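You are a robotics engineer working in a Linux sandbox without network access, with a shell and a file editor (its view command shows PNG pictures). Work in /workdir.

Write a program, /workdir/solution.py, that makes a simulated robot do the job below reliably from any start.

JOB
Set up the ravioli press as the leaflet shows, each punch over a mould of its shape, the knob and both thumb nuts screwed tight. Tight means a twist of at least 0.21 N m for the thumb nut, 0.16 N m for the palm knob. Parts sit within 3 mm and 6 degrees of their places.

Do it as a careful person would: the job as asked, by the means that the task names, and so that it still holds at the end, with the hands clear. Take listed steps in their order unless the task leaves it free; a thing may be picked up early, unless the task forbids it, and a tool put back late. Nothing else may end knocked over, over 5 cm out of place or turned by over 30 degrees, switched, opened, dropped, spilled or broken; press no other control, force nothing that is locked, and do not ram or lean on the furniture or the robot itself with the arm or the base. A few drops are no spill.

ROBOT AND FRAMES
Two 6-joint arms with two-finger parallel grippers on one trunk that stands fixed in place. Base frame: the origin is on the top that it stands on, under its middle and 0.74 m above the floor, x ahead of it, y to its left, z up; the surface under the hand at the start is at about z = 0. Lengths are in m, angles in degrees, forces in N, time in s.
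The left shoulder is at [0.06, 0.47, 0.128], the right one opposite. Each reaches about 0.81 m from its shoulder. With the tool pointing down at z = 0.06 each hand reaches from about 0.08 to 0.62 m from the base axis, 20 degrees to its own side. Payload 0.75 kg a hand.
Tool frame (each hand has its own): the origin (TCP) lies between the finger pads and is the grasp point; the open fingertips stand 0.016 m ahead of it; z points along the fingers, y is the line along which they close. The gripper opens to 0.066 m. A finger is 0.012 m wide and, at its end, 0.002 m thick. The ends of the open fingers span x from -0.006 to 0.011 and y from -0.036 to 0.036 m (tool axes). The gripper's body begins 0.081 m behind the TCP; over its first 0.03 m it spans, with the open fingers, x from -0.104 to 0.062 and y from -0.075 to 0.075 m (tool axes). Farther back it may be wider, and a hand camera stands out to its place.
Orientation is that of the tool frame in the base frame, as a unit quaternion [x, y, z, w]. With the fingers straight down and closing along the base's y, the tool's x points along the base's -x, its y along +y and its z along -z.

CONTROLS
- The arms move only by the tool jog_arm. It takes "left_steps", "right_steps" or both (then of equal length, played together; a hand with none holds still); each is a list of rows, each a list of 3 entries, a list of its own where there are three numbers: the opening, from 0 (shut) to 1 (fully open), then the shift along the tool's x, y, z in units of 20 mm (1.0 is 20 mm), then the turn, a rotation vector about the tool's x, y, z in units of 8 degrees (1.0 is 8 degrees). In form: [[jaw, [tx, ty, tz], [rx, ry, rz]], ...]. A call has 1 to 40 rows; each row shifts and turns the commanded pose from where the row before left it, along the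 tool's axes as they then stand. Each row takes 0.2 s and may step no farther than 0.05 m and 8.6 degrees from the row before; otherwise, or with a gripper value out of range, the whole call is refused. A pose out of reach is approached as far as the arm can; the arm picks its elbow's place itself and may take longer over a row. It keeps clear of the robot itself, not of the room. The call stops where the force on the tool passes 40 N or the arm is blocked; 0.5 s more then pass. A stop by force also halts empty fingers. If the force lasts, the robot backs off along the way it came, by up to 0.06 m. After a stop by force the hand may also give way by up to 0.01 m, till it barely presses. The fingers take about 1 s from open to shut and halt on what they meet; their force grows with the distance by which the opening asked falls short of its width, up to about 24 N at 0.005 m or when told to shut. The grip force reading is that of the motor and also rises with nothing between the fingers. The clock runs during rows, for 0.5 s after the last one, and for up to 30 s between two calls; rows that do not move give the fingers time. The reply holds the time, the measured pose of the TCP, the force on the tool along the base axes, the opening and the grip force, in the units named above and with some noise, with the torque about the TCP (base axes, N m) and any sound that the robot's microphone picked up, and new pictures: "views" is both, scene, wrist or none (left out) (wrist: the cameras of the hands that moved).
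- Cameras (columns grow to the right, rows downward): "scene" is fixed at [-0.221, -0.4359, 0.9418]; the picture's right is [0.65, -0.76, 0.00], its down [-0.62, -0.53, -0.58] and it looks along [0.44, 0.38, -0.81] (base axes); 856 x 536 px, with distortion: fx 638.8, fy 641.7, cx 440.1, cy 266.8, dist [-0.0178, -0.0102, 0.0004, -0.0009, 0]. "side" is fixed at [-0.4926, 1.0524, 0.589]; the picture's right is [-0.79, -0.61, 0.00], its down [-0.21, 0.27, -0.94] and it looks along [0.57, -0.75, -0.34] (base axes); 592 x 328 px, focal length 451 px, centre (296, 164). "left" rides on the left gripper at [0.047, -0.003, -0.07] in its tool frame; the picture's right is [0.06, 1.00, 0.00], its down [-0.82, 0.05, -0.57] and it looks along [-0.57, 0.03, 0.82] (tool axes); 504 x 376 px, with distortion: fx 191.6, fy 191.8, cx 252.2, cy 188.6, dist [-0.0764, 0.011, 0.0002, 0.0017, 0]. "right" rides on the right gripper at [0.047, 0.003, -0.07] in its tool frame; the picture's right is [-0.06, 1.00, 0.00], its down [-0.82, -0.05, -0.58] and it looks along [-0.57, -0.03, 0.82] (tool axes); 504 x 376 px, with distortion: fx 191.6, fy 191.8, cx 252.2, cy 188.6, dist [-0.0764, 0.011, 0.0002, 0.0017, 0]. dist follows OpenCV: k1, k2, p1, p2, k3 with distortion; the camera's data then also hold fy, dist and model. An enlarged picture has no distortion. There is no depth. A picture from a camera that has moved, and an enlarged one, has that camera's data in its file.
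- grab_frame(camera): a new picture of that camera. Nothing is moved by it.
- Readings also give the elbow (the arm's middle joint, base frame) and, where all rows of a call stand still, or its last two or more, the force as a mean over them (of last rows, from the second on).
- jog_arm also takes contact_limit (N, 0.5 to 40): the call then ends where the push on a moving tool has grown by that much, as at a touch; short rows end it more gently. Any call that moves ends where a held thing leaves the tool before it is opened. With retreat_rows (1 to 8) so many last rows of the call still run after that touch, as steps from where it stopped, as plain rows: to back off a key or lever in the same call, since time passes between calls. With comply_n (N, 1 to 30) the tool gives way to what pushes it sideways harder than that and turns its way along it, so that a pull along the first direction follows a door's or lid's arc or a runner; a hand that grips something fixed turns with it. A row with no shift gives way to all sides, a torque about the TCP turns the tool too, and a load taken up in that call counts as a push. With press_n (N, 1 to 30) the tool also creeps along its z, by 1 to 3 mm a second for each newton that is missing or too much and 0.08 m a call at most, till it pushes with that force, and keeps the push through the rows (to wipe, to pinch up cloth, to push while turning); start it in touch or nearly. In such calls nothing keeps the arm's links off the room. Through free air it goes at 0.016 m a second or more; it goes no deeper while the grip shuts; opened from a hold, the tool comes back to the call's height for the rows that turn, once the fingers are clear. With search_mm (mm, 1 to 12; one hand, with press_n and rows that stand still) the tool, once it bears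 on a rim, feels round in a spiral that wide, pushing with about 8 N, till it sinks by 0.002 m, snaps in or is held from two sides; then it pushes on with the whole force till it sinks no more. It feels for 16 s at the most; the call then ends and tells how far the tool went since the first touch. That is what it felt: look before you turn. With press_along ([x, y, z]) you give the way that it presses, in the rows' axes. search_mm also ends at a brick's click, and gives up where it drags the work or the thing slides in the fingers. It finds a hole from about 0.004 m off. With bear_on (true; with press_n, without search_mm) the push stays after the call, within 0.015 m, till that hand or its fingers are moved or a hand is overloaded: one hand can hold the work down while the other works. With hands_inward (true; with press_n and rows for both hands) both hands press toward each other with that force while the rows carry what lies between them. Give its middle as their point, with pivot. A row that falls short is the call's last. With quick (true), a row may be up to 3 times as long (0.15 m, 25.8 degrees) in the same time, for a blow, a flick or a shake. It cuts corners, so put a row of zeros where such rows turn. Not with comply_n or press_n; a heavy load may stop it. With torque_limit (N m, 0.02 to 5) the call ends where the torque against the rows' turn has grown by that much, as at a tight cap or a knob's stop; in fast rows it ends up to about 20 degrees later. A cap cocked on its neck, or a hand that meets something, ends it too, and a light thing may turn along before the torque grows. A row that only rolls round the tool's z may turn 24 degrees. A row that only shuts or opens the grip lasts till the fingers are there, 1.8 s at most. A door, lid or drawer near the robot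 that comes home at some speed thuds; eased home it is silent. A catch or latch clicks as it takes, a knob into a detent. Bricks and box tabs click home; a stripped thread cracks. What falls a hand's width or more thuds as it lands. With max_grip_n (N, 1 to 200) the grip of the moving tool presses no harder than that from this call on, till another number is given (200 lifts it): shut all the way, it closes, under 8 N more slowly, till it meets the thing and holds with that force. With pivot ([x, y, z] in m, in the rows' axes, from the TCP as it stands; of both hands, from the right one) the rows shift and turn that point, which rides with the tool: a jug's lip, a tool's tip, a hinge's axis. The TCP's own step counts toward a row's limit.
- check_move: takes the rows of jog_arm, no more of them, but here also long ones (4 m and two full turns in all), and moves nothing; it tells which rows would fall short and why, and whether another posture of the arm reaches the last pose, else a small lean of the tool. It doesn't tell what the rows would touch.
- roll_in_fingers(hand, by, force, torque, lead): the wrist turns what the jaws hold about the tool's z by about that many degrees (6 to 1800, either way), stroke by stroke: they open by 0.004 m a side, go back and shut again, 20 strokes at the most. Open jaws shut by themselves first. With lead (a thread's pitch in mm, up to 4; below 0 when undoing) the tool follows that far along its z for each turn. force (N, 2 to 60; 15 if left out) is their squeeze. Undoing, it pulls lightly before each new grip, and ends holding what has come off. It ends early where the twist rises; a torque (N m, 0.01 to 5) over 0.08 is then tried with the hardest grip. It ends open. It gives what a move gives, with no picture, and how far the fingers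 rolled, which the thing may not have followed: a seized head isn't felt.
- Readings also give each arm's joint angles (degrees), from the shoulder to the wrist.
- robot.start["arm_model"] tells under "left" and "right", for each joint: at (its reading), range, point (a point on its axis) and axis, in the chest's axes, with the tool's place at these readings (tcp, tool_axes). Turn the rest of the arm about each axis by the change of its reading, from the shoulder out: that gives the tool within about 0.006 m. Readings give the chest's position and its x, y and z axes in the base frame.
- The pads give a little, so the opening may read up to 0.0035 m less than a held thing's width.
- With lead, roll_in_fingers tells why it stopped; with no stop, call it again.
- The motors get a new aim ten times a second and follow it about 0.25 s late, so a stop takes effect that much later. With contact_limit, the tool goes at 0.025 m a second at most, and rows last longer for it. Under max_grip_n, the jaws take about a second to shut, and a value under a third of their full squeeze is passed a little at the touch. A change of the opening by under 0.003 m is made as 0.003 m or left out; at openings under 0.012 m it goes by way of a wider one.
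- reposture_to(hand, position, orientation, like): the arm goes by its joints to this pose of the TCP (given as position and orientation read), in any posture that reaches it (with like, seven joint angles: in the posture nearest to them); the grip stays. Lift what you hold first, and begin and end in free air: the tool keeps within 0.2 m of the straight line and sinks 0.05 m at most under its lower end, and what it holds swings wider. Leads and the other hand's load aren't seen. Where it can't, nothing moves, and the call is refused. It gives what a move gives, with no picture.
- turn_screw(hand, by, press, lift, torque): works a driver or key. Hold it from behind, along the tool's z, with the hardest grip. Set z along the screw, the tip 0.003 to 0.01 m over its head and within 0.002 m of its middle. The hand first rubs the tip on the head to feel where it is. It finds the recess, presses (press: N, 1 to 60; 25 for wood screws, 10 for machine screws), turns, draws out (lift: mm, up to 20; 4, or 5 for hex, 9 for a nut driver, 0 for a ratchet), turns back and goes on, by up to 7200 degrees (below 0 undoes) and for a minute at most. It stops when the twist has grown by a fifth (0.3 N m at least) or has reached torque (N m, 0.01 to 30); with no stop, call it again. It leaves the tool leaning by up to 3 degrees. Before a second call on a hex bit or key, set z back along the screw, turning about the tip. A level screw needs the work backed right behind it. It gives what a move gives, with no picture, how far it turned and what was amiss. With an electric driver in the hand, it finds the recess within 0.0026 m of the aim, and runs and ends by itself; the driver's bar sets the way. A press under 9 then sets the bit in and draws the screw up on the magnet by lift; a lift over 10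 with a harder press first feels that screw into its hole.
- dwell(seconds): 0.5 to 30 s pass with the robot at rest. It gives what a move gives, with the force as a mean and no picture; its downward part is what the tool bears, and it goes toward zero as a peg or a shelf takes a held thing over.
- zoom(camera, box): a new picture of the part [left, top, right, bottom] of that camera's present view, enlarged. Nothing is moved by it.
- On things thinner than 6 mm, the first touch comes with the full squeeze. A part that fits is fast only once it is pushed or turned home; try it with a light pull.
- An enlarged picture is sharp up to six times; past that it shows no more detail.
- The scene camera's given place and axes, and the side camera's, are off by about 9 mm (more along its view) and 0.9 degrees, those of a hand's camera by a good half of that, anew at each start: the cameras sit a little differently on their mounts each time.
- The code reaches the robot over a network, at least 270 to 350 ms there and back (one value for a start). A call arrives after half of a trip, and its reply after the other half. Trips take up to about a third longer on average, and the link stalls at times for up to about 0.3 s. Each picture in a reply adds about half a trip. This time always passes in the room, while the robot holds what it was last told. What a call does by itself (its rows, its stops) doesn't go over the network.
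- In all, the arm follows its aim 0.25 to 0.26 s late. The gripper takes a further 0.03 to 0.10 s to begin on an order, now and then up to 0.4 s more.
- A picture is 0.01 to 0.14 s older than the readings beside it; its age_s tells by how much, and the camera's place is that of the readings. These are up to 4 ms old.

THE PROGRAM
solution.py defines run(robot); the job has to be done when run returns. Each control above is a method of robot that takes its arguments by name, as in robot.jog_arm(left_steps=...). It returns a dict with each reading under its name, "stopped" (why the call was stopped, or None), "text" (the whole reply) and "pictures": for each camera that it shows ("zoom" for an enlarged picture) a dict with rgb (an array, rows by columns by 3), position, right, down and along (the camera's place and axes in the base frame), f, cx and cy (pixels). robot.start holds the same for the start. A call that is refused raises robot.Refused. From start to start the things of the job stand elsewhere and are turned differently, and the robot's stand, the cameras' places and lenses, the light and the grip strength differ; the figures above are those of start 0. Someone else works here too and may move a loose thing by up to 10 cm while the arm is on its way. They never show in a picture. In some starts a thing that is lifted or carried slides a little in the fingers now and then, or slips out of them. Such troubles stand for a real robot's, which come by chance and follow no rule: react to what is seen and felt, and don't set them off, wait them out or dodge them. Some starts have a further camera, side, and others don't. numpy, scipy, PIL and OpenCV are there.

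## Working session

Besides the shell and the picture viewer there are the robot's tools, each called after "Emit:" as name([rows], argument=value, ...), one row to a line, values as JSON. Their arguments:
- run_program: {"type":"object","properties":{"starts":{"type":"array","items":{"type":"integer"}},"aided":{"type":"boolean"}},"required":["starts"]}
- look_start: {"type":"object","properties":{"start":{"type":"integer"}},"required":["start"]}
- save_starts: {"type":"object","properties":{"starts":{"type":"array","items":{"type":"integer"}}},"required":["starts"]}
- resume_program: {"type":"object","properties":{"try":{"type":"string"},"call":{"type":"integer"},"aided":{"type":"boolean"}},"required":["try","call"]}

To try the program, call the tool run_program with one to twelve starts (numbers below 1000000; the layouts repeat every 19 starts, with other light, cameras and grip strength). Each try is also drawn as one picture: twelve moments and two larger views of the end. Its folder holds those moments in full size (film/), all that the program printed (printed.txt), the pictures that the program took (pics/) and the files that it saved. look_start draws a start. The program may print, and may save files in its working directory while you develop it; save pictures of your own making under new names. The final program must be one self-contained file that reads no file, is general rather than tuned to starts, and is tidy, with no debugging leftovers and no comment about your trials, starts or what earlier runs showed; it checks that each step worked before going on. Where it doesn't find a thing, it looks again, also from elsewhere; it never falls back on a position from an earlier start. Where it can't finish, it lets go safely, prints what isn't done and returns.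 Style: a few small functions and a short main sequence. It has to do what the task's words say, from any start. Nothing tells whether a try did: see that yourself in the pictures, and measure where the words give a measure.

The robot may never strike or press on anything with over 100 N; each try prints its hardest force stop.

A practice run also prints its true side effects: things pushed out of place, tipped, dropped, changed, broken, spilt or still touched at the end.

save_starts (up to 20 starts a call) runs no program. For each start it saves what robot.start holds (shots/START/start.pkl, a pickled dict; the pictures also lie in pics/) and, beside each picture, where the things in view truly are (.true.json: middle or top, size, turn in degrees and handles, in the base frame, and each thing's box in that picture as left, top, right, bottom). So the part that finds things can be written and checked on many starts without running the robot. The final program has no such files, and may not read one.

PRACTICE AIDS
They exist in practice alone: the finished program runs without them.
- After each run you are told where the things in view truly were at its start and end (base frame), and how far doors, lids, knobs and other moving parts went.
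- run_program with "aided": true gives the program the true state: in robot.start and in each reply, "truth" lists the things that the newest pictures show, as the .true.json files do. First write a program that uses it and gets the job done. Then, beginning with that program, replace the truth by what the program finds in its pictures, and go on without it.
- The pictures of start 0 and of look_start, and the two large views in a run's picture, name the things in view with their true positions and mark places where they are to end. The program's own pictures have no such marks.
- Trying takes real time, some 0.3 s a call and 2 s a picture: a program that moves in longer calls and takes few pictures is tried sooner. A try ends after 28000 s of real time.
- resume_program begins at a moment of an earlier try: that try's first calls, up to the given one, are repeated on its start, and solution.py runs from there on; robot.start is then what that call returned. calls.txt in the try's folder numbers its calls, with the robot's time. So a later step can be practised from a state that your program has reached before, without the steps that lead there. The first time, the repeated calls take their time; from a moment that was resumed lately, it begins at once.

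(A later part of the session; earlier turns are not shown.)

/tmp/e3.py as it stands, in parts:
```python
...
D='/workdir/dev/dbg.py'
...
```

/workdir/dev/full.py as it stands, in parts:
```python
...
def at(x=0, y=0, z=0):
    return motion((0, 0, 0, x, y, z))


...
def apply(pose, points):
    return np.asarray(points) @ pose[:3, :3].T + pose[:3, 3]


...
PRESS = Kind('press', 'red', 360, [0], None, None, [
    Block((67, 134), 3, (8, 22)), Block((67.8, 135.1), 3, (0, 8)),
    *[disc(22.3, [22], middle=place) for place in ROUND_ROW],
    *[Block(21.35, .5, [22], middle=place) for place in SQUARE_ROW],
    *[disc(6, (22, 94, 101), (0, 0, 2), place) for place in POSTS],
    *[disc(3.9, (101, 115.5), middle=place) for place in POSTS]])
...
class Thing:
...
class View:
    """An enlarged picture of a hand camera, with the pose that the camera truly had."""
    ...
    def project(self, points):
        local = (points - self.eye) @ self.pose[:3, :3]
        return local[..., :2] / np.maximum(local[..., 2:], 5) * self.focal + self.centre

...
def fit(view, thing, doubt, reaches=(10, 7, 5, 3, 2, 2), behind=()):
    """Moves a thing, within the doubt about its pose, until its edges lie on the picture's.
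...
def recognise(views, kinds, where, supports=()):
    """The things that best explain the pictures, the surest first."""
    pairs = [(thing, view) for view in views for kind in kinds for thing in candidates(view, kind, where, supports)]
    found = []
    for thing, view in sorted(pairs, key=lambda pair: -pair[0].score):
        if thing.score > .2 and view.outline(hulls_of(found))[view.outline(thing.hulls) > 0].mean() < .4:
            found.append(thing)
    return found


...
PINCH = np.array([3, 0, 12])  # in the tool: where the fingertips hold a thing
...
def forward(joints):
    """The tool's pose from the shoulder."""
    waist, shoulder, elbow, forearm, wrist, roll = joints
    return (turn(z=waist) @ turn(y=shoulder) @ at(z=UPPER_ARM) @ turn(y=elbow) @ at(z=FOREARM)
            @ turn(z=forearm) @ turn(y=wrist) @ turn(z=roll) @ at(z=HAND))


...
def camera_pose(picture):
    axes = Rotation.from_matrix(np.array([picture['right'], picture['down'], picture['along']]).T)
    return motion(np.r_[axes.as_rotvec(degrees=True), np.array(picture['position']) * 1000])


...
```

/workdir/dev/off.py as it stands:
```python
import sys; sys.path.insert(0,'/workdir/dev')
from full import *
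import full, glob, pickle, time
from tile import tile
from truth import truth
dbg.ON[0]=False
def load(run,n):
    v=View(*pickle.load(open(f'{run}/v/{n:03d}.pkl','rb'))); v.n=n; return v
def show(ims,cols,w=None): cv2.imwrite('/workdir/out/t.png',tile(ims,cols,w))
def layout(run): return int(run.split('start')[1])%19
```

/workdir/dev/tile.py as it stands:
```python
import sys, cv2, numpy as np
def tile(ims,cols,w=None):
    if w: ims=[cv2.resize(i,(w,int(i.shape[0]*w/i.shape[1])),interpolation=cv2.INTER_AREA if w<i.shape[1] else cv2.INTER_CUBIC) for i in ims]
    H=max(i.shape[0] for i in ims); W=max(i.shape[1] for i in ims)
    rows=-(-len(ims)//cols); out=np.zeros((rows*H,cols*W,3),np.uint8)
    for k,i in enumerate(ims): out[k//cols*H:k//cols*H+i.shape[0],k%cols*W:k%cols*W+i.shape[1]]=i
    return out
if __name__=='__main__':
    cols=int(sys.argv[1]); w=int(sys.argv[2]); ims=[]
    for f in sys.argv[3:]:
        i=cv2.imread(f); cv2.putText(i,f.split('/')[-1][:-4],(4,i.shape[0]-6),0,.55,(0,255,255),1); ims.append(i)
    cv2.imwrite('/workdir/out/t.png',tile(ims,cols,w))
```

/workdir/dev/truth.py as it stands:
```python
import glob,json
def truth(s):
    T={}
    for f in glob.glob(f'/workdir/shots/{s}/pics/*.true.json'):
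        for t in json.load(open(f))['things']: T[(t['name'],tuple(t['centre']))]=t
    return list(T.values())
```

View /workdir/out/t.png

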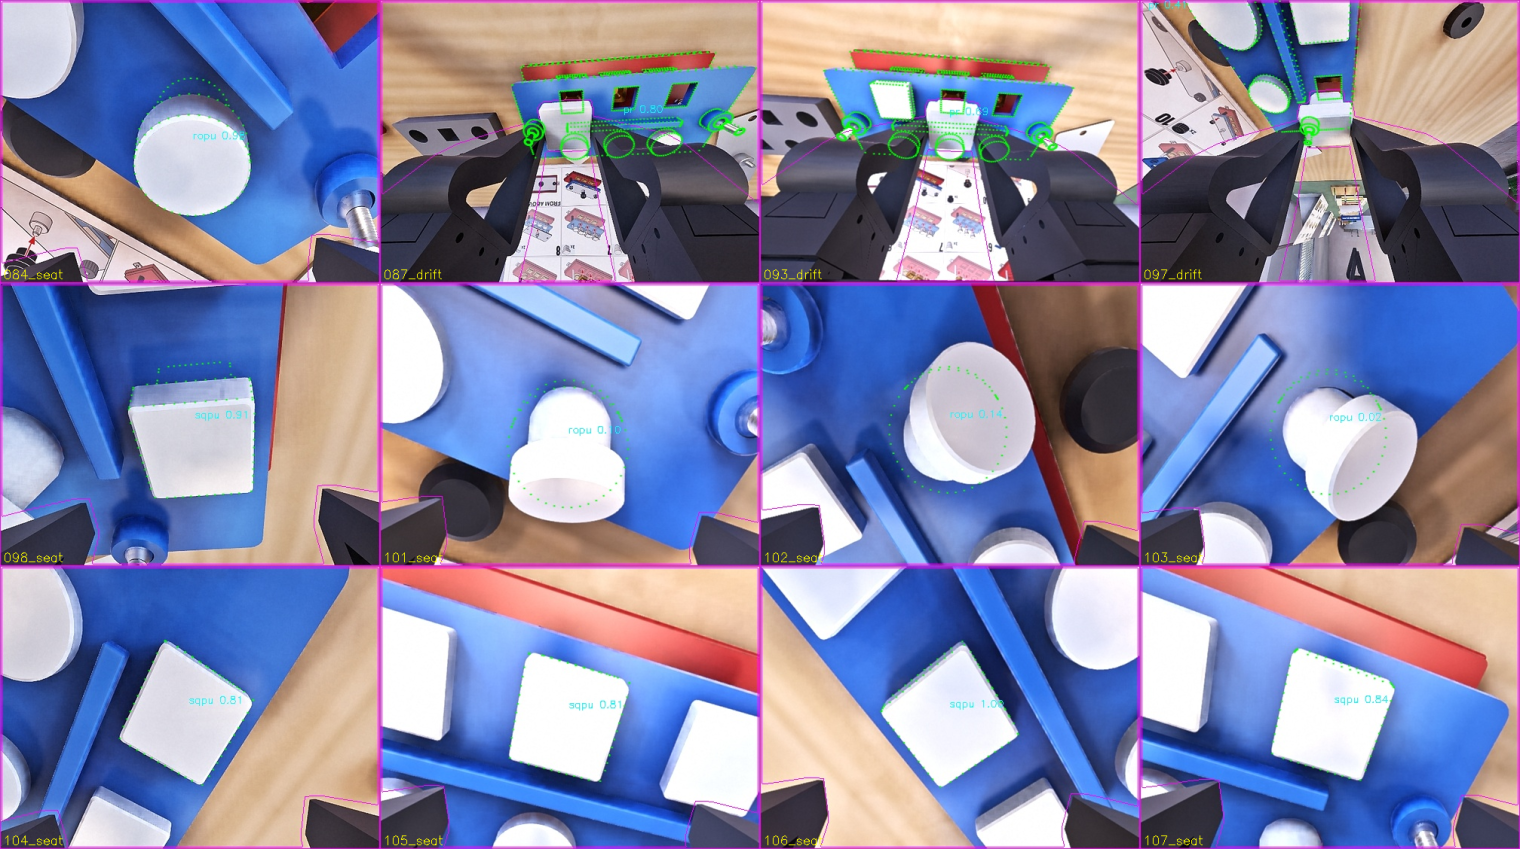

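```bash
cd /workdir; python dev/sm.py runs/023_start122 524 541 'found|XX' | cut -c1-130; cat > dev/rawp.py <<'E'
from off import *
import sys
run=sys.argv[1]; D=np.loadtxt(run+'/raw.txt'); S=pickle.load(open(sorted(glob.glob(run+'/s/*'))[0],'rb'))
for d in D[(D[:,0]>=int(sys.argv[2]))&(D[:,0]<=int(sys.argv[3]))]:
    a=S['arms'][int(d[1]<0)]; P=inv(S['press'])@a['shoulder']@forward(d[9:15]+a['errors'][:6]); A=inv(S['press'])@a['shoulder']@forward(d[3:9]+a['errors'][:6])
    print(int(d[0]),'LR'[int(d[1]<0)],int(d[2]),apply(P,PINCH).round(1),'aim',(apply(A,PINCH)-apply(P,PINCH)).round(0),'w',d[15],'F',d[16:19].round(0),'y',P[:2,1].round(1))
E
python dev/rawp.py runs/023_start122 527 541; python dev/rawp.py runs/023_start115 544 554;  python dev/rawp.py runs/021_start102 507 515
```

```text
524 grip 34.70 [0.0 -0.1 0.2 0.1 0.1 0.1 ]
525 travel right 169.19 [347.8 65.4 154.2] [58.2 55.3 27.4 8.8 81.9 -35.6]
527 load 96 0.76 [0.4 0.6 0.1 -0.7 0.5 0.3] 34.70
528 drift 97 0.41 [-0.0 0.0 -0.0 -0.2 0.1 -1.0 ]
528 settle 0 [0.7 -3.6 16.7] [-1.5 -0.4 -0.2] [-0.0 -0.5 -0.2 -0.7 0.5 0.5 ] [-1.0 1.0]
529 settle 1 [1.1 -1.1 3.4] [-1.0 -0.2 -0.3] [-0.2 -0.4 -0.5 -0.1 0.4 0.3] [-1.0 1.0]
529 settle 0 [1.1 -1.1 9.4] [-1.0 -0.2 -0.3] [-0.2 -0.4 -0.5 -0.1 0.4 0.3] [-1.0 1.0]
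530 settle 1 [1.7 -2.2 -1.4] [-0.9 0.2 -0.4] [-0.3 -0.2 -0.3 0.3 0.2 0.1] [-1.0 1.0]
531 settle 2 [1.4 -1.8 -1.3] [-0.9 0.4 -0.3 ] [-0.2 0.1 -0.7 0.5 0.4 -0.0] [-1.0 -1.0]
532 settle 3 [-0.2 -0.3 -0.2] [-0.7 0.2 0.2] [-0.1 -0.1 -0.6 0.6 0.3 -0.2] [-1.0 -1.0]
533 sink 17.75 0 [-1.0 -0.3 14.4] [-0.8 0.5 -0.0] 3.40
534 sink 4.45 0.24 [-0.1 0.1 5.2] [-0.5 0.5 -0.2] 1.30
535 sink -1 1.84 [0.1 0.4 1.1 ] [-0.3 0.3 -0.1 ] 1.10
536 sink -1 1.95 [0.3 0.4 -0.4] [-0.2 0.1 0.2] -1.90
541 SEAT 98 square punch 0.91 [-0.0 0.1 0.8 0.1 0.5 -0.6] 0.86
541 SAVED 541 1116.00 15
541 travel right 159.15 [404.6 -39.9 159.2] [51.3 56.2 22.5 -2.0 102.0 -71.6]
529 R 5 [-29.8  61.9 126.3] aim [ 1. -1. 22.] w 34.7 F [12. 19.  4.] y [-1.  0.]
530 R 5 [-29.   60.7 115.5] aim [ 1. -0. 23.] w 34.7 F [12. 20.  4.] y [-1.  0.]
531 R 5 [-29.2  61.1 115.6] aim [ 1.  2. 27.] w 34.7 F [ 4.  5. -3.] y [-1.  0.]
532 R 5 [-30.9  62.4 116.6] aim [ 1.  2. 28.] w 34.7 F [ 0.  1. -5.] y [-1.  0.]
533 R 5 [-31.5  62.6 103.3] aim [ 2.  1. 26.] w 34.7 F [12. 20.  3.] y [-1.  0.]
534 R 5 [-30.7  62.7  94.1] aim [ 2.  1. 25.] w 34.7 F [10. 15.  1.] y [-1.  0.]
535 R 5 [-30.6  62.9  90. ] aim [ 2.  1. 22.] w 34.7 F [ 8. 14.  1.] y [-1.  0.]
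536 R 5 [-30.4  62.9  88.5] aim [ 2.  1. 22.] w 34.7 F [ 1.  2. -2.] y [-1.  0.]
537 R 1 [-30.3  63.3  88.5] aim [ 0.  1. 15.] w 34.7 F [1. 1. 1.] y [-1. -0.]
538 R 2 [-31.5  64.   90.2] aim [ 2.  1. 13.] w 43.9 F [2. 5. 2.] y [-1. -0.]
539 R 7 [-32.4  63.1 105.9] aim [ 1.  3. 21.] w 43.9 F [-5. -9. -6.] y [-1.  0.]
540 R 7 [-33.3  62.3 121.7] aim [ 1.  2. 10.] w 66.0 F [-2. -2. -0.] y [-1. -0.]
544 L 6 [-30.1  60.8 131.3] aim [-0. -1.  0.] w 35.0 F [-8.  7. -4.] y [0. 1.]
545 L 5 [-30.1  61.1 125.4] aim [-3.  1. -2.] w 35.0 F [ 4. -4.  4.] y [0. 1.]
546 L 5 [-30.1  62.  119.8] aim [-3.  0. -3.] w 35.0 F [-0.  2.  1.] y [0. 1.]
547 L 5 [-29.   62.  109.1] aim [-4.  0. -2.] w 35.0 F [ 4. -3.  4.] y [0. 1.]
548 L 5 [-30.4  61.8  99.1] aim [-4.  1. -2.] w 35.0 F [ 5. -3.  5.] y [0. 1.]
549 L 5 [-30.7  62.   90.7] aim [-3.  0. -2.] w 35.0 F [-3.  3.  0.] y [0. 1.]
550 L 1 [-30.7  62.   90.7] aim [-2. -0.  5.] w 35.0 F [ 2. -1. -0.] y [0. 1.]
551 L 2 [-30.7  62.   90.7] aim [-2. -0.  5.] w 44.1 F [-4.  4. -2.] y [0. 1.]
552 L 7 [-31.   61.8 108.1] aim [-1. -1. 15.] w 44.1 F [ 3. -2. -4.] y [0. 1.]
553 L 7 [-31.2  62.  124.4] aim [-1. -1. 16.] w 65.7 F [-2. -0. -6.] y [0. 1.]
507 R 5 [-30.9  60.8 124.3] aim [-3. -2. 34.] w 35.0 F [15. 23.  3.] y [-1. -0.]
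508 R 5 [-31.8  61.2 116.8] aim [-3. -1. 34.] w 35.0 F [13. 22.  3.] y [-1. -0.]
509 R 5 [-32.   62.2 118.2] aim [-2.  0. 35.] w 35.0 F [ 3.  2. -4.] y [-1. -0.]
510 R 5 [-32.3  61.6 106.5] aim [-2. -1. 33.] w 35.0 F [-1. -4. -6.] y [-1. -0.]
511 R 5 [-31.8  61.6  96.7] aim [-1.  0. 32.] w 35.0 F [13. 22.  1.] y [-1. -0.]
512 R 5 [-32.   61.1  89. ] aim [-1.  1. 31.] w 35.0 F [-1. -1. -7.] y [-1. -0.]
513 R 1 [-31.8  61.7  88.6] aim [-1. -0. 23.] w 35.0 F [10. 16.  6.] y [-1. -0.]
514 R 2 [-32.7  63.   89.9] aim [-1. -2. 22.] w 44.0 F [ 8. 13.  5.] y [-1. -0.]
515 R 22 [-144.8    1.3   68.4] aim [ -1.  -2. -10.] w 44.0 F [1. 1. 3.] y [-0.9  0.5]
```

```bash
cd /workdir; python dev/rawp.py runs/023_start115 502 506;python dev/rawp.py runs/023_start115 526 530; python dev/sm.py runs/023_start118 | sed -n '5p;11,16p' | sed -E 's/ S[0-9./-]+ t[0-9]+ xy[0-9.]+ z[0-9.-]+/ S/g' | cut -c1-900;  python dev/sm.py runs/023_start125 | sed -n '12,14p' | sed -E 's/ S[0-9./-]+ t[0-9]+ xy[0-9.]+ z[0-9.-]+/ S/g' | cut -c1-300; python dev/sm.py runs/023_start130 | sed -n '10,17p' | sed -E 's/ S[0-9./-]+ t[0-9]+ xy[0-9.]+ z[0-9.-]+/ S/g' | cut -c1-300; python dev/sm.py runs/023_start131 | sed -E 's/ S[0-9./-]+ t[0-9]+ xy[0-9.]+ z[0-9.-]+/ S/g' | grep '\*\*' | cut -c1-400;  python dev/sm.py runs/023_start114 | sed -E 's/ S[0-9./-]+ t[0-9]+ xy[0-9.]+ z[0-9.-]+/ S/g' | grep '\*\*\|RELAY' | cut -c1-400
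```

```text
502 L 5 [-31.6 -62.1  88.3] aim [ -7.  -3. -10.] w 35.0 F [-10.  18.   5.] y [0. 1.]
503 L 1 [-31.7 -62.1  88.2] aim [-2. -1. 11.] w 35.0 F [ 8. -9.  4.] y [0. 1.]
504 L 2 [-32.  -62.5  88.3] aim [-1. -0. 11.] w 44.1 F [ 10. -12.   2.] y [0. 1.]
505 L 7 [-32.6 -62.9 107.7] aim [-1. -0.  5.] w 44.1 F [-11.  15.  -7.] y [0. 1.]
506 L 7 [-32.6 -62.6 131.9] aim [-1. -1.  0.] w 65.7 F [-2.  4.  0.] y [0. 1.]
526 R 5 [-30.6  -0.1  88.7] aim [-2.  0. 19.] w 35.0 F [12. 19.  3.] y [ 1. -0.]
527 R 1 [-30.8  -0.3  88.8] aim [-1.  1. 10.] w 35.0 F [-6. -9. -4.] y [ 1. -0.]
528 R 2 [-31.3   0.8  93.1] aim [-0. -0.  6.] w 44.1 F [2. 4. 1.] y [1. 0.]
529 R 7 [-30.4   1.7 116.8] aim [-2. -0.  8.] w 44.1 F [ -7. -11.  -4.] y [1. 0.]
530 R 7 [-29.5   2.8 139.6] aim [-2. -0. -3.] w 65.7 F [1. 3. 2.] y [1. 0.]
#3@153 plan(8.33 r 4) m.90 l.96 S
#8@336 S S S S S S S S plan(0.78 l 0) m.86 l.76 S
#9@388 plan(7.97 r 20) m.81 l.53 S
#10@416 plan(16.31 l 32) RELAY m.95 l.90 plan(2.63 l 0) m.86 **435:round punch it was not where it had been** S S S S
#10@477 plan(2.64 l 0) m.90 l.83 S
#11@501 plan(-) RELAY m.64 l.62 plan(2.61 l 0) m.90 l.84 S
#12@549 plan(-) RELAY m.92 l.93 plan(2.90 l 0) m.95 **576:square punch it was not where it had been** S S S S S S
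#10@348 plan(13.44 r 28) m.68 l.60 S
#11@372 plan(-) RELAY m.98 **375:round punch stopped in row 4 (right hand): the force on the ** S S S S S
#11@423 plan(-) RELAY **425:round punch stopped in row 16 (right hand): the force on the** S S S S S
#8@303 S S S S S S S S plan(2.78 l 12) m.83 **340:carrier stopped in row 6 (left hand): the held thing left th** S S S S S S S S S S S
#8@405 S S S S S S S S plan(2.77 l 12) m.84 l.72 S
#9@458 plan(3.87 r 0) m.97 l.86 S
#10@487 plan(5.55 r 12) m.68 l.62 S
#11@517 plan(12.19 r 28) m.99 l.00 **576:round punch the hand did not get to its place** S S S S S
#11@631 plan(-) RELAY m.47 l.65 plan(2.73 l 0) m.80 l.69 S
#12@683 plan(3.11 r 0) m.96 l.78 S
#13@709 plan(14.18 r 4) m.56 l.00 S
#4@165 plan(-) RELAY m.86 l.26 **222:square mould it no longer sits in the fingers as it did** S S S S S S S
#15@610 S S S S S S S S S **631:top plate a part under it is out of its seat** S S S S S S S S
#13@687 plan(3.22 r 4) m.61 **690:square punch it was not where it had been** S S S S S S
#3@136 plan(6.86 r 0) m.05 **140:square mould it was not where it had been** S S S S S S
#7@321 plan(-) RELAY m.42 **324:spring it did not lie as it had seemed to** S S S S S S S S S S
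#11@542 plan(-) RELAY m.38 l.96 plan(2.66 l 0) m.88 l.77 S
```

```bash
cd /workdir; python dev/sm.py runs/023_start125 372 377 'found|XX' | cut -c1-150; python dev/rawp.py runs/023_start125 373 377; python dev/sm.py runs/023_start125 423 425 'found|XX' | cut -c1-150; python dev/rawp.py runs/023_start125 424 426; for s in 122 115 118; do grep -B2 '!!.*force on' runs/023_start$s/log.txt | cut -c1-150 | sed 's/  */ /g'; done; python dev/tile.py 2 760 runs/023_start125/film/{07,11}*.png
```

```text
372 SEAT 82 round punch 0.98 [-0.1 -0.3 -0.1 -0.5 -1.2 -0.8 ] 0.68
372 SAVED 372 803.00 11
372 plan round punch [603.2 -269.9 19.2] 1.62 None
372 relay [190.0 -70.0 19.0] 0.00 0.23 right 4.00
372 travel right 195.00 [604.7 -268.6 80.2] [21.2 59.5 31.5 -2.2 84.0 -8.0 ]
374 measure 0.98 83 [-1.3 0.2 1.6] 0.41
374 settle 0 [2.9 2.2 31.7] [0.7 -2.3 0.3] [-0.0 0.7 -0.0 -0.1 -0.2 -0.0] [-1.0 1.0]
375 !! jog_arm stopped in row 4 (right hand): the force on the tool passed its limit at 55 N (the readings are from after the stop); the commanded pos
375 !!NEW jog_arm {'stopped in row 4 (right hand)': 'the force on the tool passed its limit at 55 N (the readings are from after the stop); the comman
375 SETBACK round punch stopped in row 4 (right hand): the force on the tool passed its limit at 55 N (the readings are from after the stop); the comm
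373 R 34 [ 275.1 -365.9   83.6] aim [-1. -3. -6.] w 65.9 F [-15.  -4.   1.] y [-0.5  0.9]
375 R 5 [ 274.9 -365.4   78.4] aim [ -6.  -6. -51.] w 54.0 F [7. 3. 4.] y [-0.5  0.9]
376 R 2 [ 275.1 -365.4   78.3] aim [-0. -0.  0.] w 63.0 F [10.  4.  6.] y [-0.5  0.9]
377 R 7 [ 275.4 -365.5  104. ] aim [ 0.  0. -5.] w 63.0 F [-23.  -8.  -6.] y [-0.5  0.9]
423 SAVED 423 911.20 11
423 plan round punch [602.4 -267.8 19.2] 1.43 None
423 relay [190.0 -70.0 19.0] 0.00 0.24 right 4.00
423 travel left 220.00 [300.0 500.0 280.0] [6.8 -10.2 90.6 1.0 99.8 11.2]
424 travel right 90.00 [604.2 -267.4 80.3] [21.2 59.1 32.2 -1.6 83.3 7.4]
425 !! jog_arm stopped in row 16 (right hand): the force on the tool passed its limit at 61 N (the readings are from after the stop); the commanded po
425 !!NEW jog_arm {'stopped in row 16 (right hand)': 'the force on the tool passed its limit at 61 N (the readings are from after the stop); the comma
425 SETBACK round punch stopped in row 16 (right hand): the force on the tool passed its limit at 61 N (the readings are from after the stop); the com
425 travel right 220.00 [300.0 -500.0 280.0] [-6.3 -10.0 90.5 -1.7 99.5 -5.6]
424 L 12 [-29.2 404.  261.6] aim [-7. -3.  6.] w 65.9 F [8. 1. 6.] y [0. 1.]
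425 R 21 [ 265.5 -383.6  104.9] aim [  6.  17. -40.] w 65.9 F [12.  6.  7.] y [-0.2  1. ]
426 R 22 [ -29.3 -607.6  268.8] aim [-4.  8. -1.] w 65.9 F [7. 0. 6.] y [-0.  1.]
[809 1250s] !!NEW jog_arm {'left hand out of reach, approached as far as the arm can': "row 1 (row 1: the arm would meet the robot's body; short by 0.
[810 1257s] travel right 163.14 [332.44 -51.44 163.14] [ 56.91 40.8 48.81 -1.98 92.05 -119.26]
[811 1283s] !! jog_arm stopped in row 23 (right hand): the force on the tool passed its limit at 40 N (the readings are from after the stop) (hand on 
[811 1283s] !!NEW jog_arm {'right hand out of reach, approached as far as the arm can': 'row 23 (row 23: the arm would meet the other arm; short by 0.
--
[811 1283s] travel right 220.00 [ 300. -500. 280.] [ -7.15 -10.03 90.49 -1.98 101.2 -10.35]
[812 1314s] travel left 159.67 [422.74 75.33 159.67] [-48.36 51.5 31.13 0.42 95.21 -64.16]
[813 1321s] !! jog_arm stopped in row 8 (left hand): the force on the tool passed its limit at 40 N (the readings are from after the stop); the comman
[813 1321s] !!NEW jog_arm {'stopped in row 8 (left hand)': 'the force on the tool passed its limit at 40 N (the readings are from after the stop); the
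--
[1467 2340s] SEARCH 476 round punch [411. 6. 101.] t179 0.32; square punch [411. 0. 101.] t74 0.05;
[1467 2340s] travel left 220.00 [300. 500. 280.] [ 6.18 -9.95 90.57 0.42 97.22 11.37]
[1468 2343s] !! jog_arm stopped in row 20 (left hand): the force on the tool passed its limit at 58 N (the readings are from after the stop); the comm
[1468 2343s] !!NEW jog_arm {'stopped in row 20 (left hand)': 'the force on the tool passed its limit at 58 N (the readings are from after the stop); t
[1076 1657s] !! jog_arm None | left hand out of reach, approached as far as the arm can: row 16 (row 16: joint 1 at its end (1 is at the shoulder); sh
[1076 1657s] !!NEW jog_arm {'left hand out of reach, approached as far as the arm can': 'row 16 (row 16: joint 1 at its end (1 is at the shoulder); sh
[1077 1660s] !! jog_arm stopped in row 28 (left hand): the force on the tool passed its limit at 45 N (the readings are from after the stop); the comm
[1077 1660s] !!NEW jog_arm {'stopped in row 28 (left hand)': 'the force on the tool passed its limit at 45 N (the readings are from after the stop); t
[1076 1775s] settle 5 [7.68 4.22 6.95] [-0.43 -1.8 -0.21] [-1.8 1.38 1.76 -1.53 0.05 -0.27] [1. 1.]
[1077 1776s] settle 6 [7.37 4.13 6.67] [-0.1 -1.35 -0.04] [-2.26 1.93 1.83 -1.93 0.32 -0.51] [ 1. -1.]
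[1078 1777s] !! jog_arm stopped in row 3 (left hand): the force on the tool passed its limit at 40 N (the readings are from after the stop); the comma
[1078 1777s] !!NEW jog_arm {'stopped in row 3 (left hand)': 'the force on the tool passed its limit at 40 N (the readings are from after the stop); th
```

View /workdir/out/t.png

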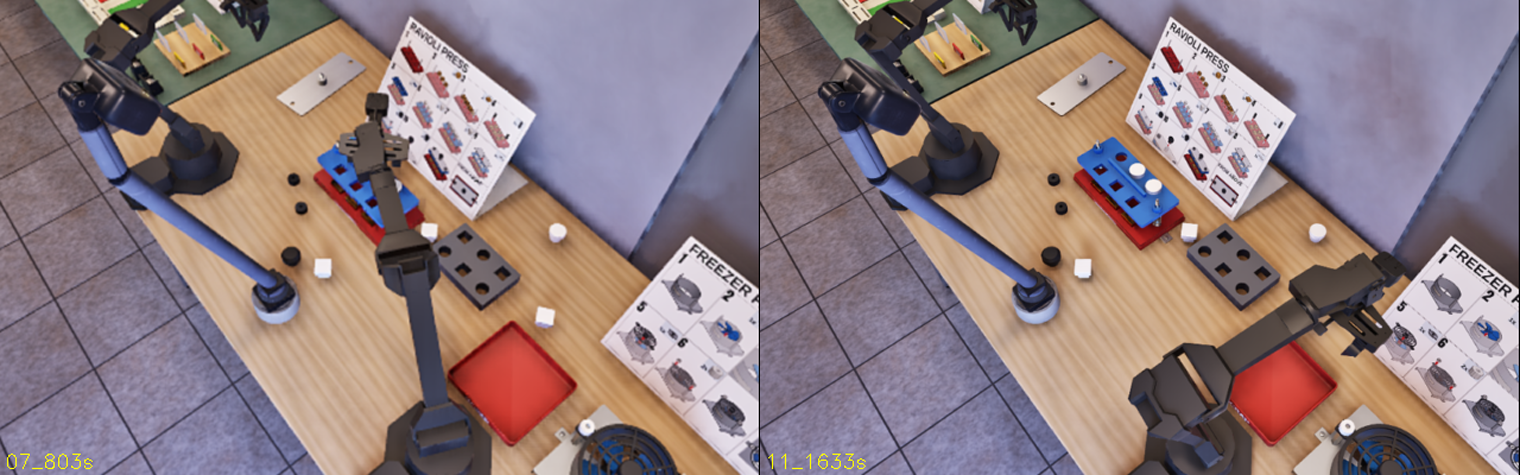

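```bash
cd /workdir/dev; cat > t1.py <<'E'
from off import *
ims=[]
for L in (3,11,1,5,8,13,15,17,18):
    p=pickle.load(open(f'../shots/{L}/start.pkl','rb'))['pictures']['scene']; v=View(p,camera_pose(p),[]); im=p['rgb'][:,:,::-1].copy()
    P=at(330 if L in(3,11) else 380,100 if L in(1,4,5,6,10,11) else 0)
    pr=max((fit(v,Thing(PRESS,P@at(x,y)),(.1,.1,1,20,20,.1)) for x in(-15,0,15) for y in (-15,0,15)),key=lambda t:t.score)
    for a,b in [((360,-700,0),(360,500,0)),((153,-215,0),(303,-215,260)),((303,215,260),(303,-215,260)),((153,215,0),(303,215,260))]:
        U=v.project(apply(pr.pose,[a,b])).astype(int); cv2.line(im,U[0],U[1],(0,255,0),1)
    cv2.putText(im,str(L),(260,520),0,1,(0,255,255),2); ims.append(im[:,250:])
show(ims,3,500)
E
python t1.py
```

```text
(no output)
```

View /workdir/out/t.png

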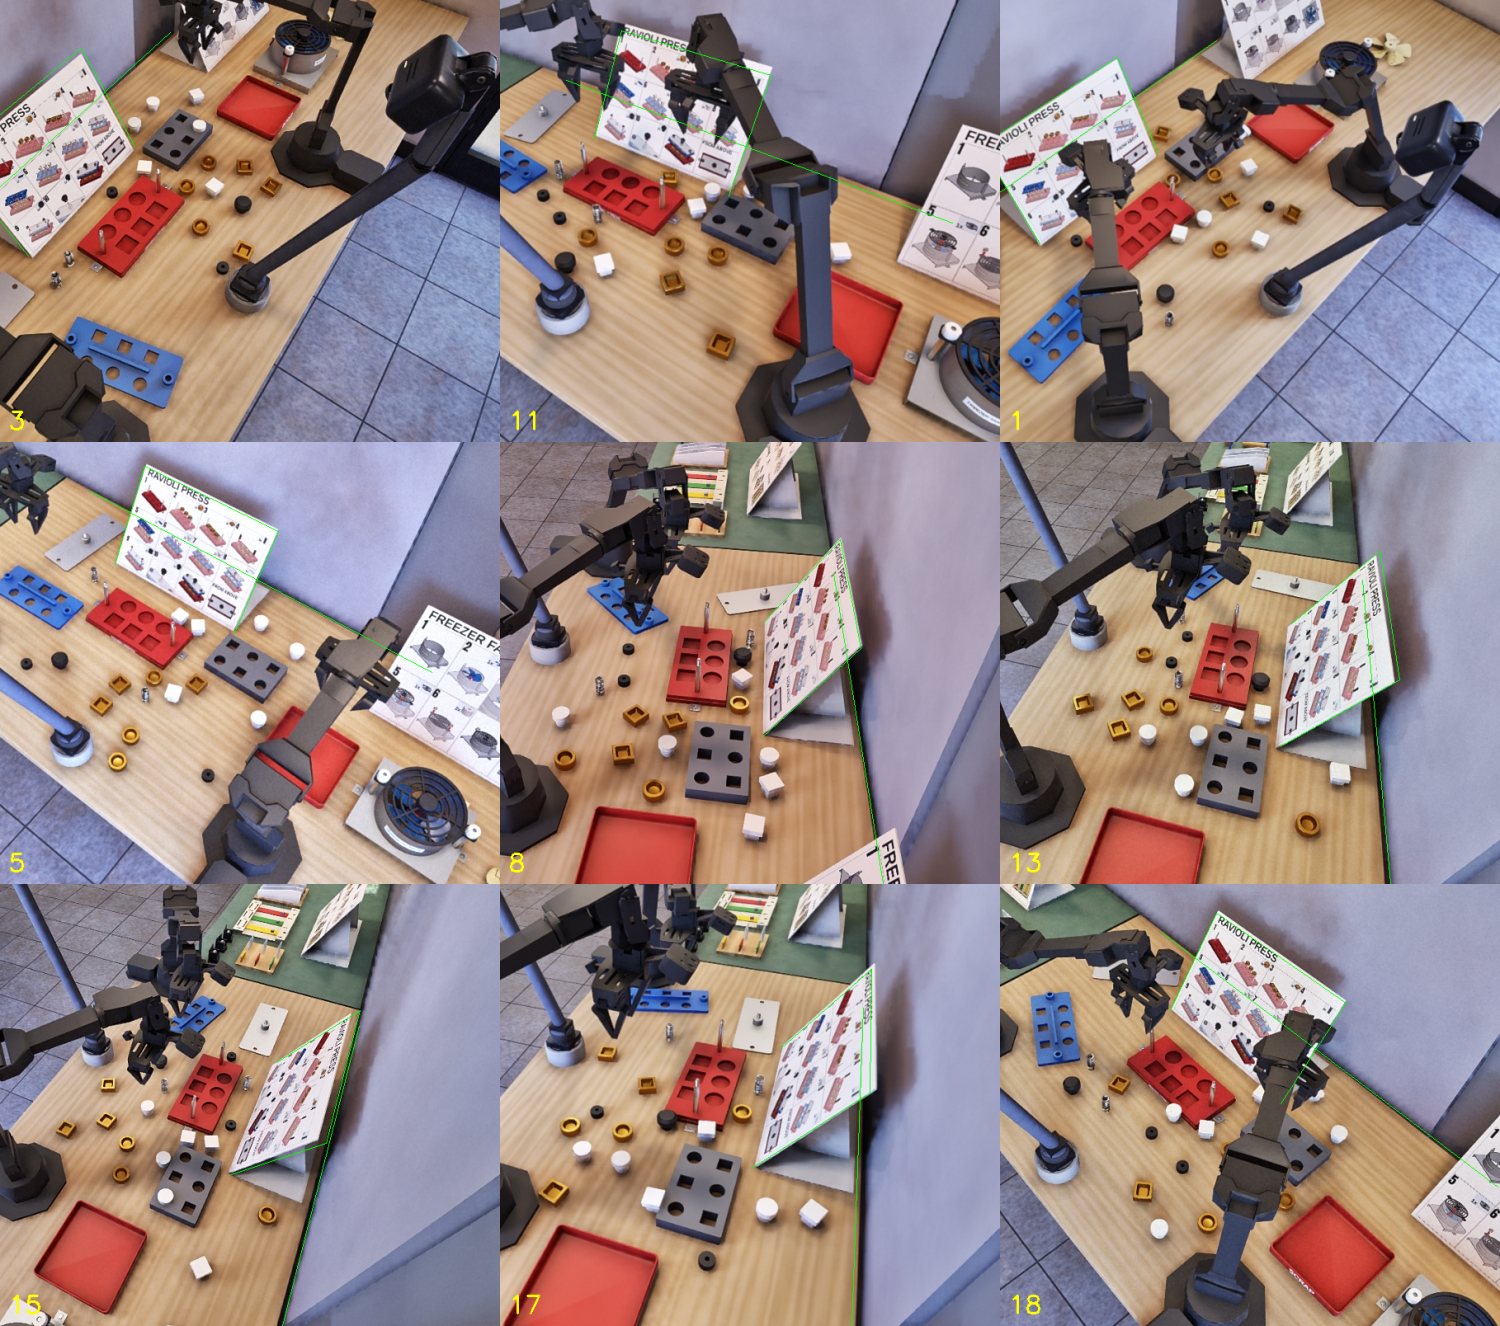

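```bash
cd /workdir; python dev/sm.py runs/023_start130 555 576 'found|XX' | cut -c1-120 | sed -n '1,22p' | grep -v "settle [5-9]"; python dev/sm.py runs/023_start131 212 222 'found|settle' | cut -c1-120; grep -h "measure\|SETB" runs/023_start118/log.txt | grep -B1 SETB | grep meas | cut -c1-100;  python dev/sm.py runs/023_start114 321 324 'found|settle' | cut -c1-120; grep -h "SEARCH.*spring" runs/023_start114/log.txt | head -5; grep -h found runs/023_start114/log.txt | grep -o "spring[^;]*"
```

```text
555 settle 1 [1.1 -0.2 1.4] [0.0 -0.2 0.1] [1.3 0.1 4.0 0.6 -3.7 -0.2] [1.0 1.0]
555 settle 0 [1.1 -0.2 5.4] [0.0 -0.2 0.1] [1.3 0.1 4.0 0.6 -3.7 -0.2] [1.0 1.0]
556 settle 1 [0.8 -0.1 1.9] [0.1 -0.2 -0.1] [1.4 0.3 4.0 0.8 -3.9 -0.2] [1.0 1.0]
557 settle 2 [0.6 -0.3 0.7] [0.5 -0.1 0.5 ] [1.4 0.9 4.0 0.8 -4.0 -0.3] [1.0 1.0]
558 grip 36.90 [0.0 -0.4 -0.4 0.7 -0.5 0.2]
559 travel right 166.38 [408.1 58.9 151.4] [60.5 56.0 28.6 -13.6 73.0 -150.8]
560 !! jog_arm None | right hand out of reach, approached as far as the arm can: row 27 (row 27: the arm is stretched; s
560 !!NEW jog_arm {'right hand out of reach, approached as far as the arm can': 'row 27 (row 27: the arm is stretched; s
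561 load 119 1.00 [-0.2 -0.0 0.0 -0.3 0.7 0.5] 36.90
562 drift 120 0.12 [0.0 -0.0 0.0 -1.5 0.1 0.5]
562 settle 0 [-11.9 16.0 26.5] [1.0 2.5 0.0 ] [1.4 0.9 4.0 0.8 -4.0 -0.3] [-1.0 1.0]
563 settle 1 [2.5 13.4 40.6] [2.6 0.0 -1.7] [0.5 -4.0 4.0 -0.2 -4.0 -0.5] [-1.0 1.0]
564 settle 2 [5.6 11.6 41.5] [2.5 -0.5 -2.1] [0.4 -4.0 4.0 -0.8 -4.0 -0.3 ] [-1.0 1.0]
565 settle 3 [6.1 10.2 45.7] [2.4 -0.8 -2.1] [0.3 -4.0 4.0 -1.1 -4.0 -0.2] [-1.0 1.0]
566 settle 4 [8.1 9.6 42.5] [2.4 -0.7 -2.9] [0.2 -4.0 4.0 -1.2 -4.0 0.1] [-1.0 1.0]
572 settle 10 [7.7 9.1 49.9] [2.9 -1.2 -2.6] [0.3 -4.0 4.0 -1.4 -4.0 -0.1] [-1.0 1.0]
573 settle 11 [7.2 9.4 55.9] [3.2 -1.2 -2.5] [0.3 -4.0 4.0 -1.3 -4.0 -0.1 ] [-1.0 1.0]
212 relay [230.0 0.0 10.0] 0.00 1.64 right 12.00
212 travel right 150.00 [178.9 -395.3 57.8] [32.7 -11.5 137.2 -1.1 65.1 -0.2]
214 measure 0.86 47 [0.5 0.1 -0.6] 0.59
219 grip 59.00 [-0.1 -0.8 0.2 -0.3 -0.1 0.2]
220 travel right 120.00 [231.5 5.4 49.9] [71.5 54.9 46.4 -2.2 88.5 -3.8]
222 load 48 0.26 [-0.3 3.0 0.6 -0.8 -0.1 0.3] 59.00
222 SETBACK square mould it no longer sits in the fingers as it did
222 travel right 90.00 [231.5 5.4 52.9] [71.5 54.7 46.1 -2.2 89.0 -3.8]
[205 348s]   measure 0.01 53 [40.54 39.21  0.  ] 0.99
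[435 703s]   measure 0.86 106 [-4.43 -9.18 -1.04] 0.33
[576 917s]   measure 0.95 139 [ -4.1  -11.05  -0.39] 0.86
[634 991s] !!NEW jog_arm {'stopped in row 6 (right hand)': 'the held thing left the tool; the comman
[634 991s] SETBACK square punch stopped in row 6 (right hand): the held thing left the tool; the com
[690 1073s]   measure 0.93 186 [ 1.16  0.42 -0.11] 0.08
[795 1246s]   measure 0.18 224 [-0.39  0.19  0.18] 1.03
[870 1363s] !!NEW jog_arm {'heard': 'thud', 'stopped in row 17 (left hand)': 'the held thing left th
[870 1363s] SETBACK round punch stopped in row 17 (left hand): the held thing left the tool; the com
[1078 1777s] !!NEW jog_arm {'stopped in row 3 (left hand)': 'the force on the tool passed its limit 
[1078 1777s] SETBACK round punch stopped in row 3 (left hand): the force on the tool passed its limi
[1164 1921s]   measure 0.84 373 [ 1.27 -0.4   0.37] 0.40
321 SEAT 96 spring 0.71 [0.0 0.0 0.7 -0.5 -1.2 -0.0 ] 0.52
321 SAVED 321 708.50 7
321 plan spring [485.4 185.8 9.5 ] 90.00 False
321 relay [230.0 0.0 25.0] 0.00 27.89 left 50.00
321 travel right 220.00 [300.0 -500.0 280.0] [-7.1 -10.1 90.5 -2.6 100.5 -5.1]
322 travel left 135.00 [470.7 171.6 55.6] [-51.8 48.2 65.8 41.7 70.7 -111.5]
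324 measure 0.42 97 [-0.7 -1.6 0.0 ] 90.00
324 SETBACK spring it did not lie as it had seemed to
324 travel left 131.44 [383.1 131.8 131.4] [-47.5 34.1 65.2 0.0 76.5 -94.2]
[207 361s] SEARCH 74 spring [183. -27.  25.] t0 0.58; spring [184. -27.  25.] t0 0.57;
[209 364s] SEARCH 75 spring [ 468. -349.   37.] t90 0.43; spring [ 486. -362.   37.] t90 0.15;
[211 367s] SEARCH 76 spring [ 408. -291.   37.] t90 0.41; spring [ 416. -309.   37.] t90 0.34;
[213 369s] SEARCH 77 spring [ 408. -239.   37.] t90 0.38; spring [ 408. -239.   37.] t90 0.17;
[215 372s] SEARCH 78 spring [ 477. -366.   37.] t90 0.33; spring [ 494. -347.   37.] t90 0.19;
spring [184. -30.  25.] t0 0.81
spring [472. 174.  25.] t0 0.77
spring [485. 186.  10.] t90 0.75
spring [184. -27.  25.] t0 0.57
spring [472. 174.  25.] t0 0.77
```

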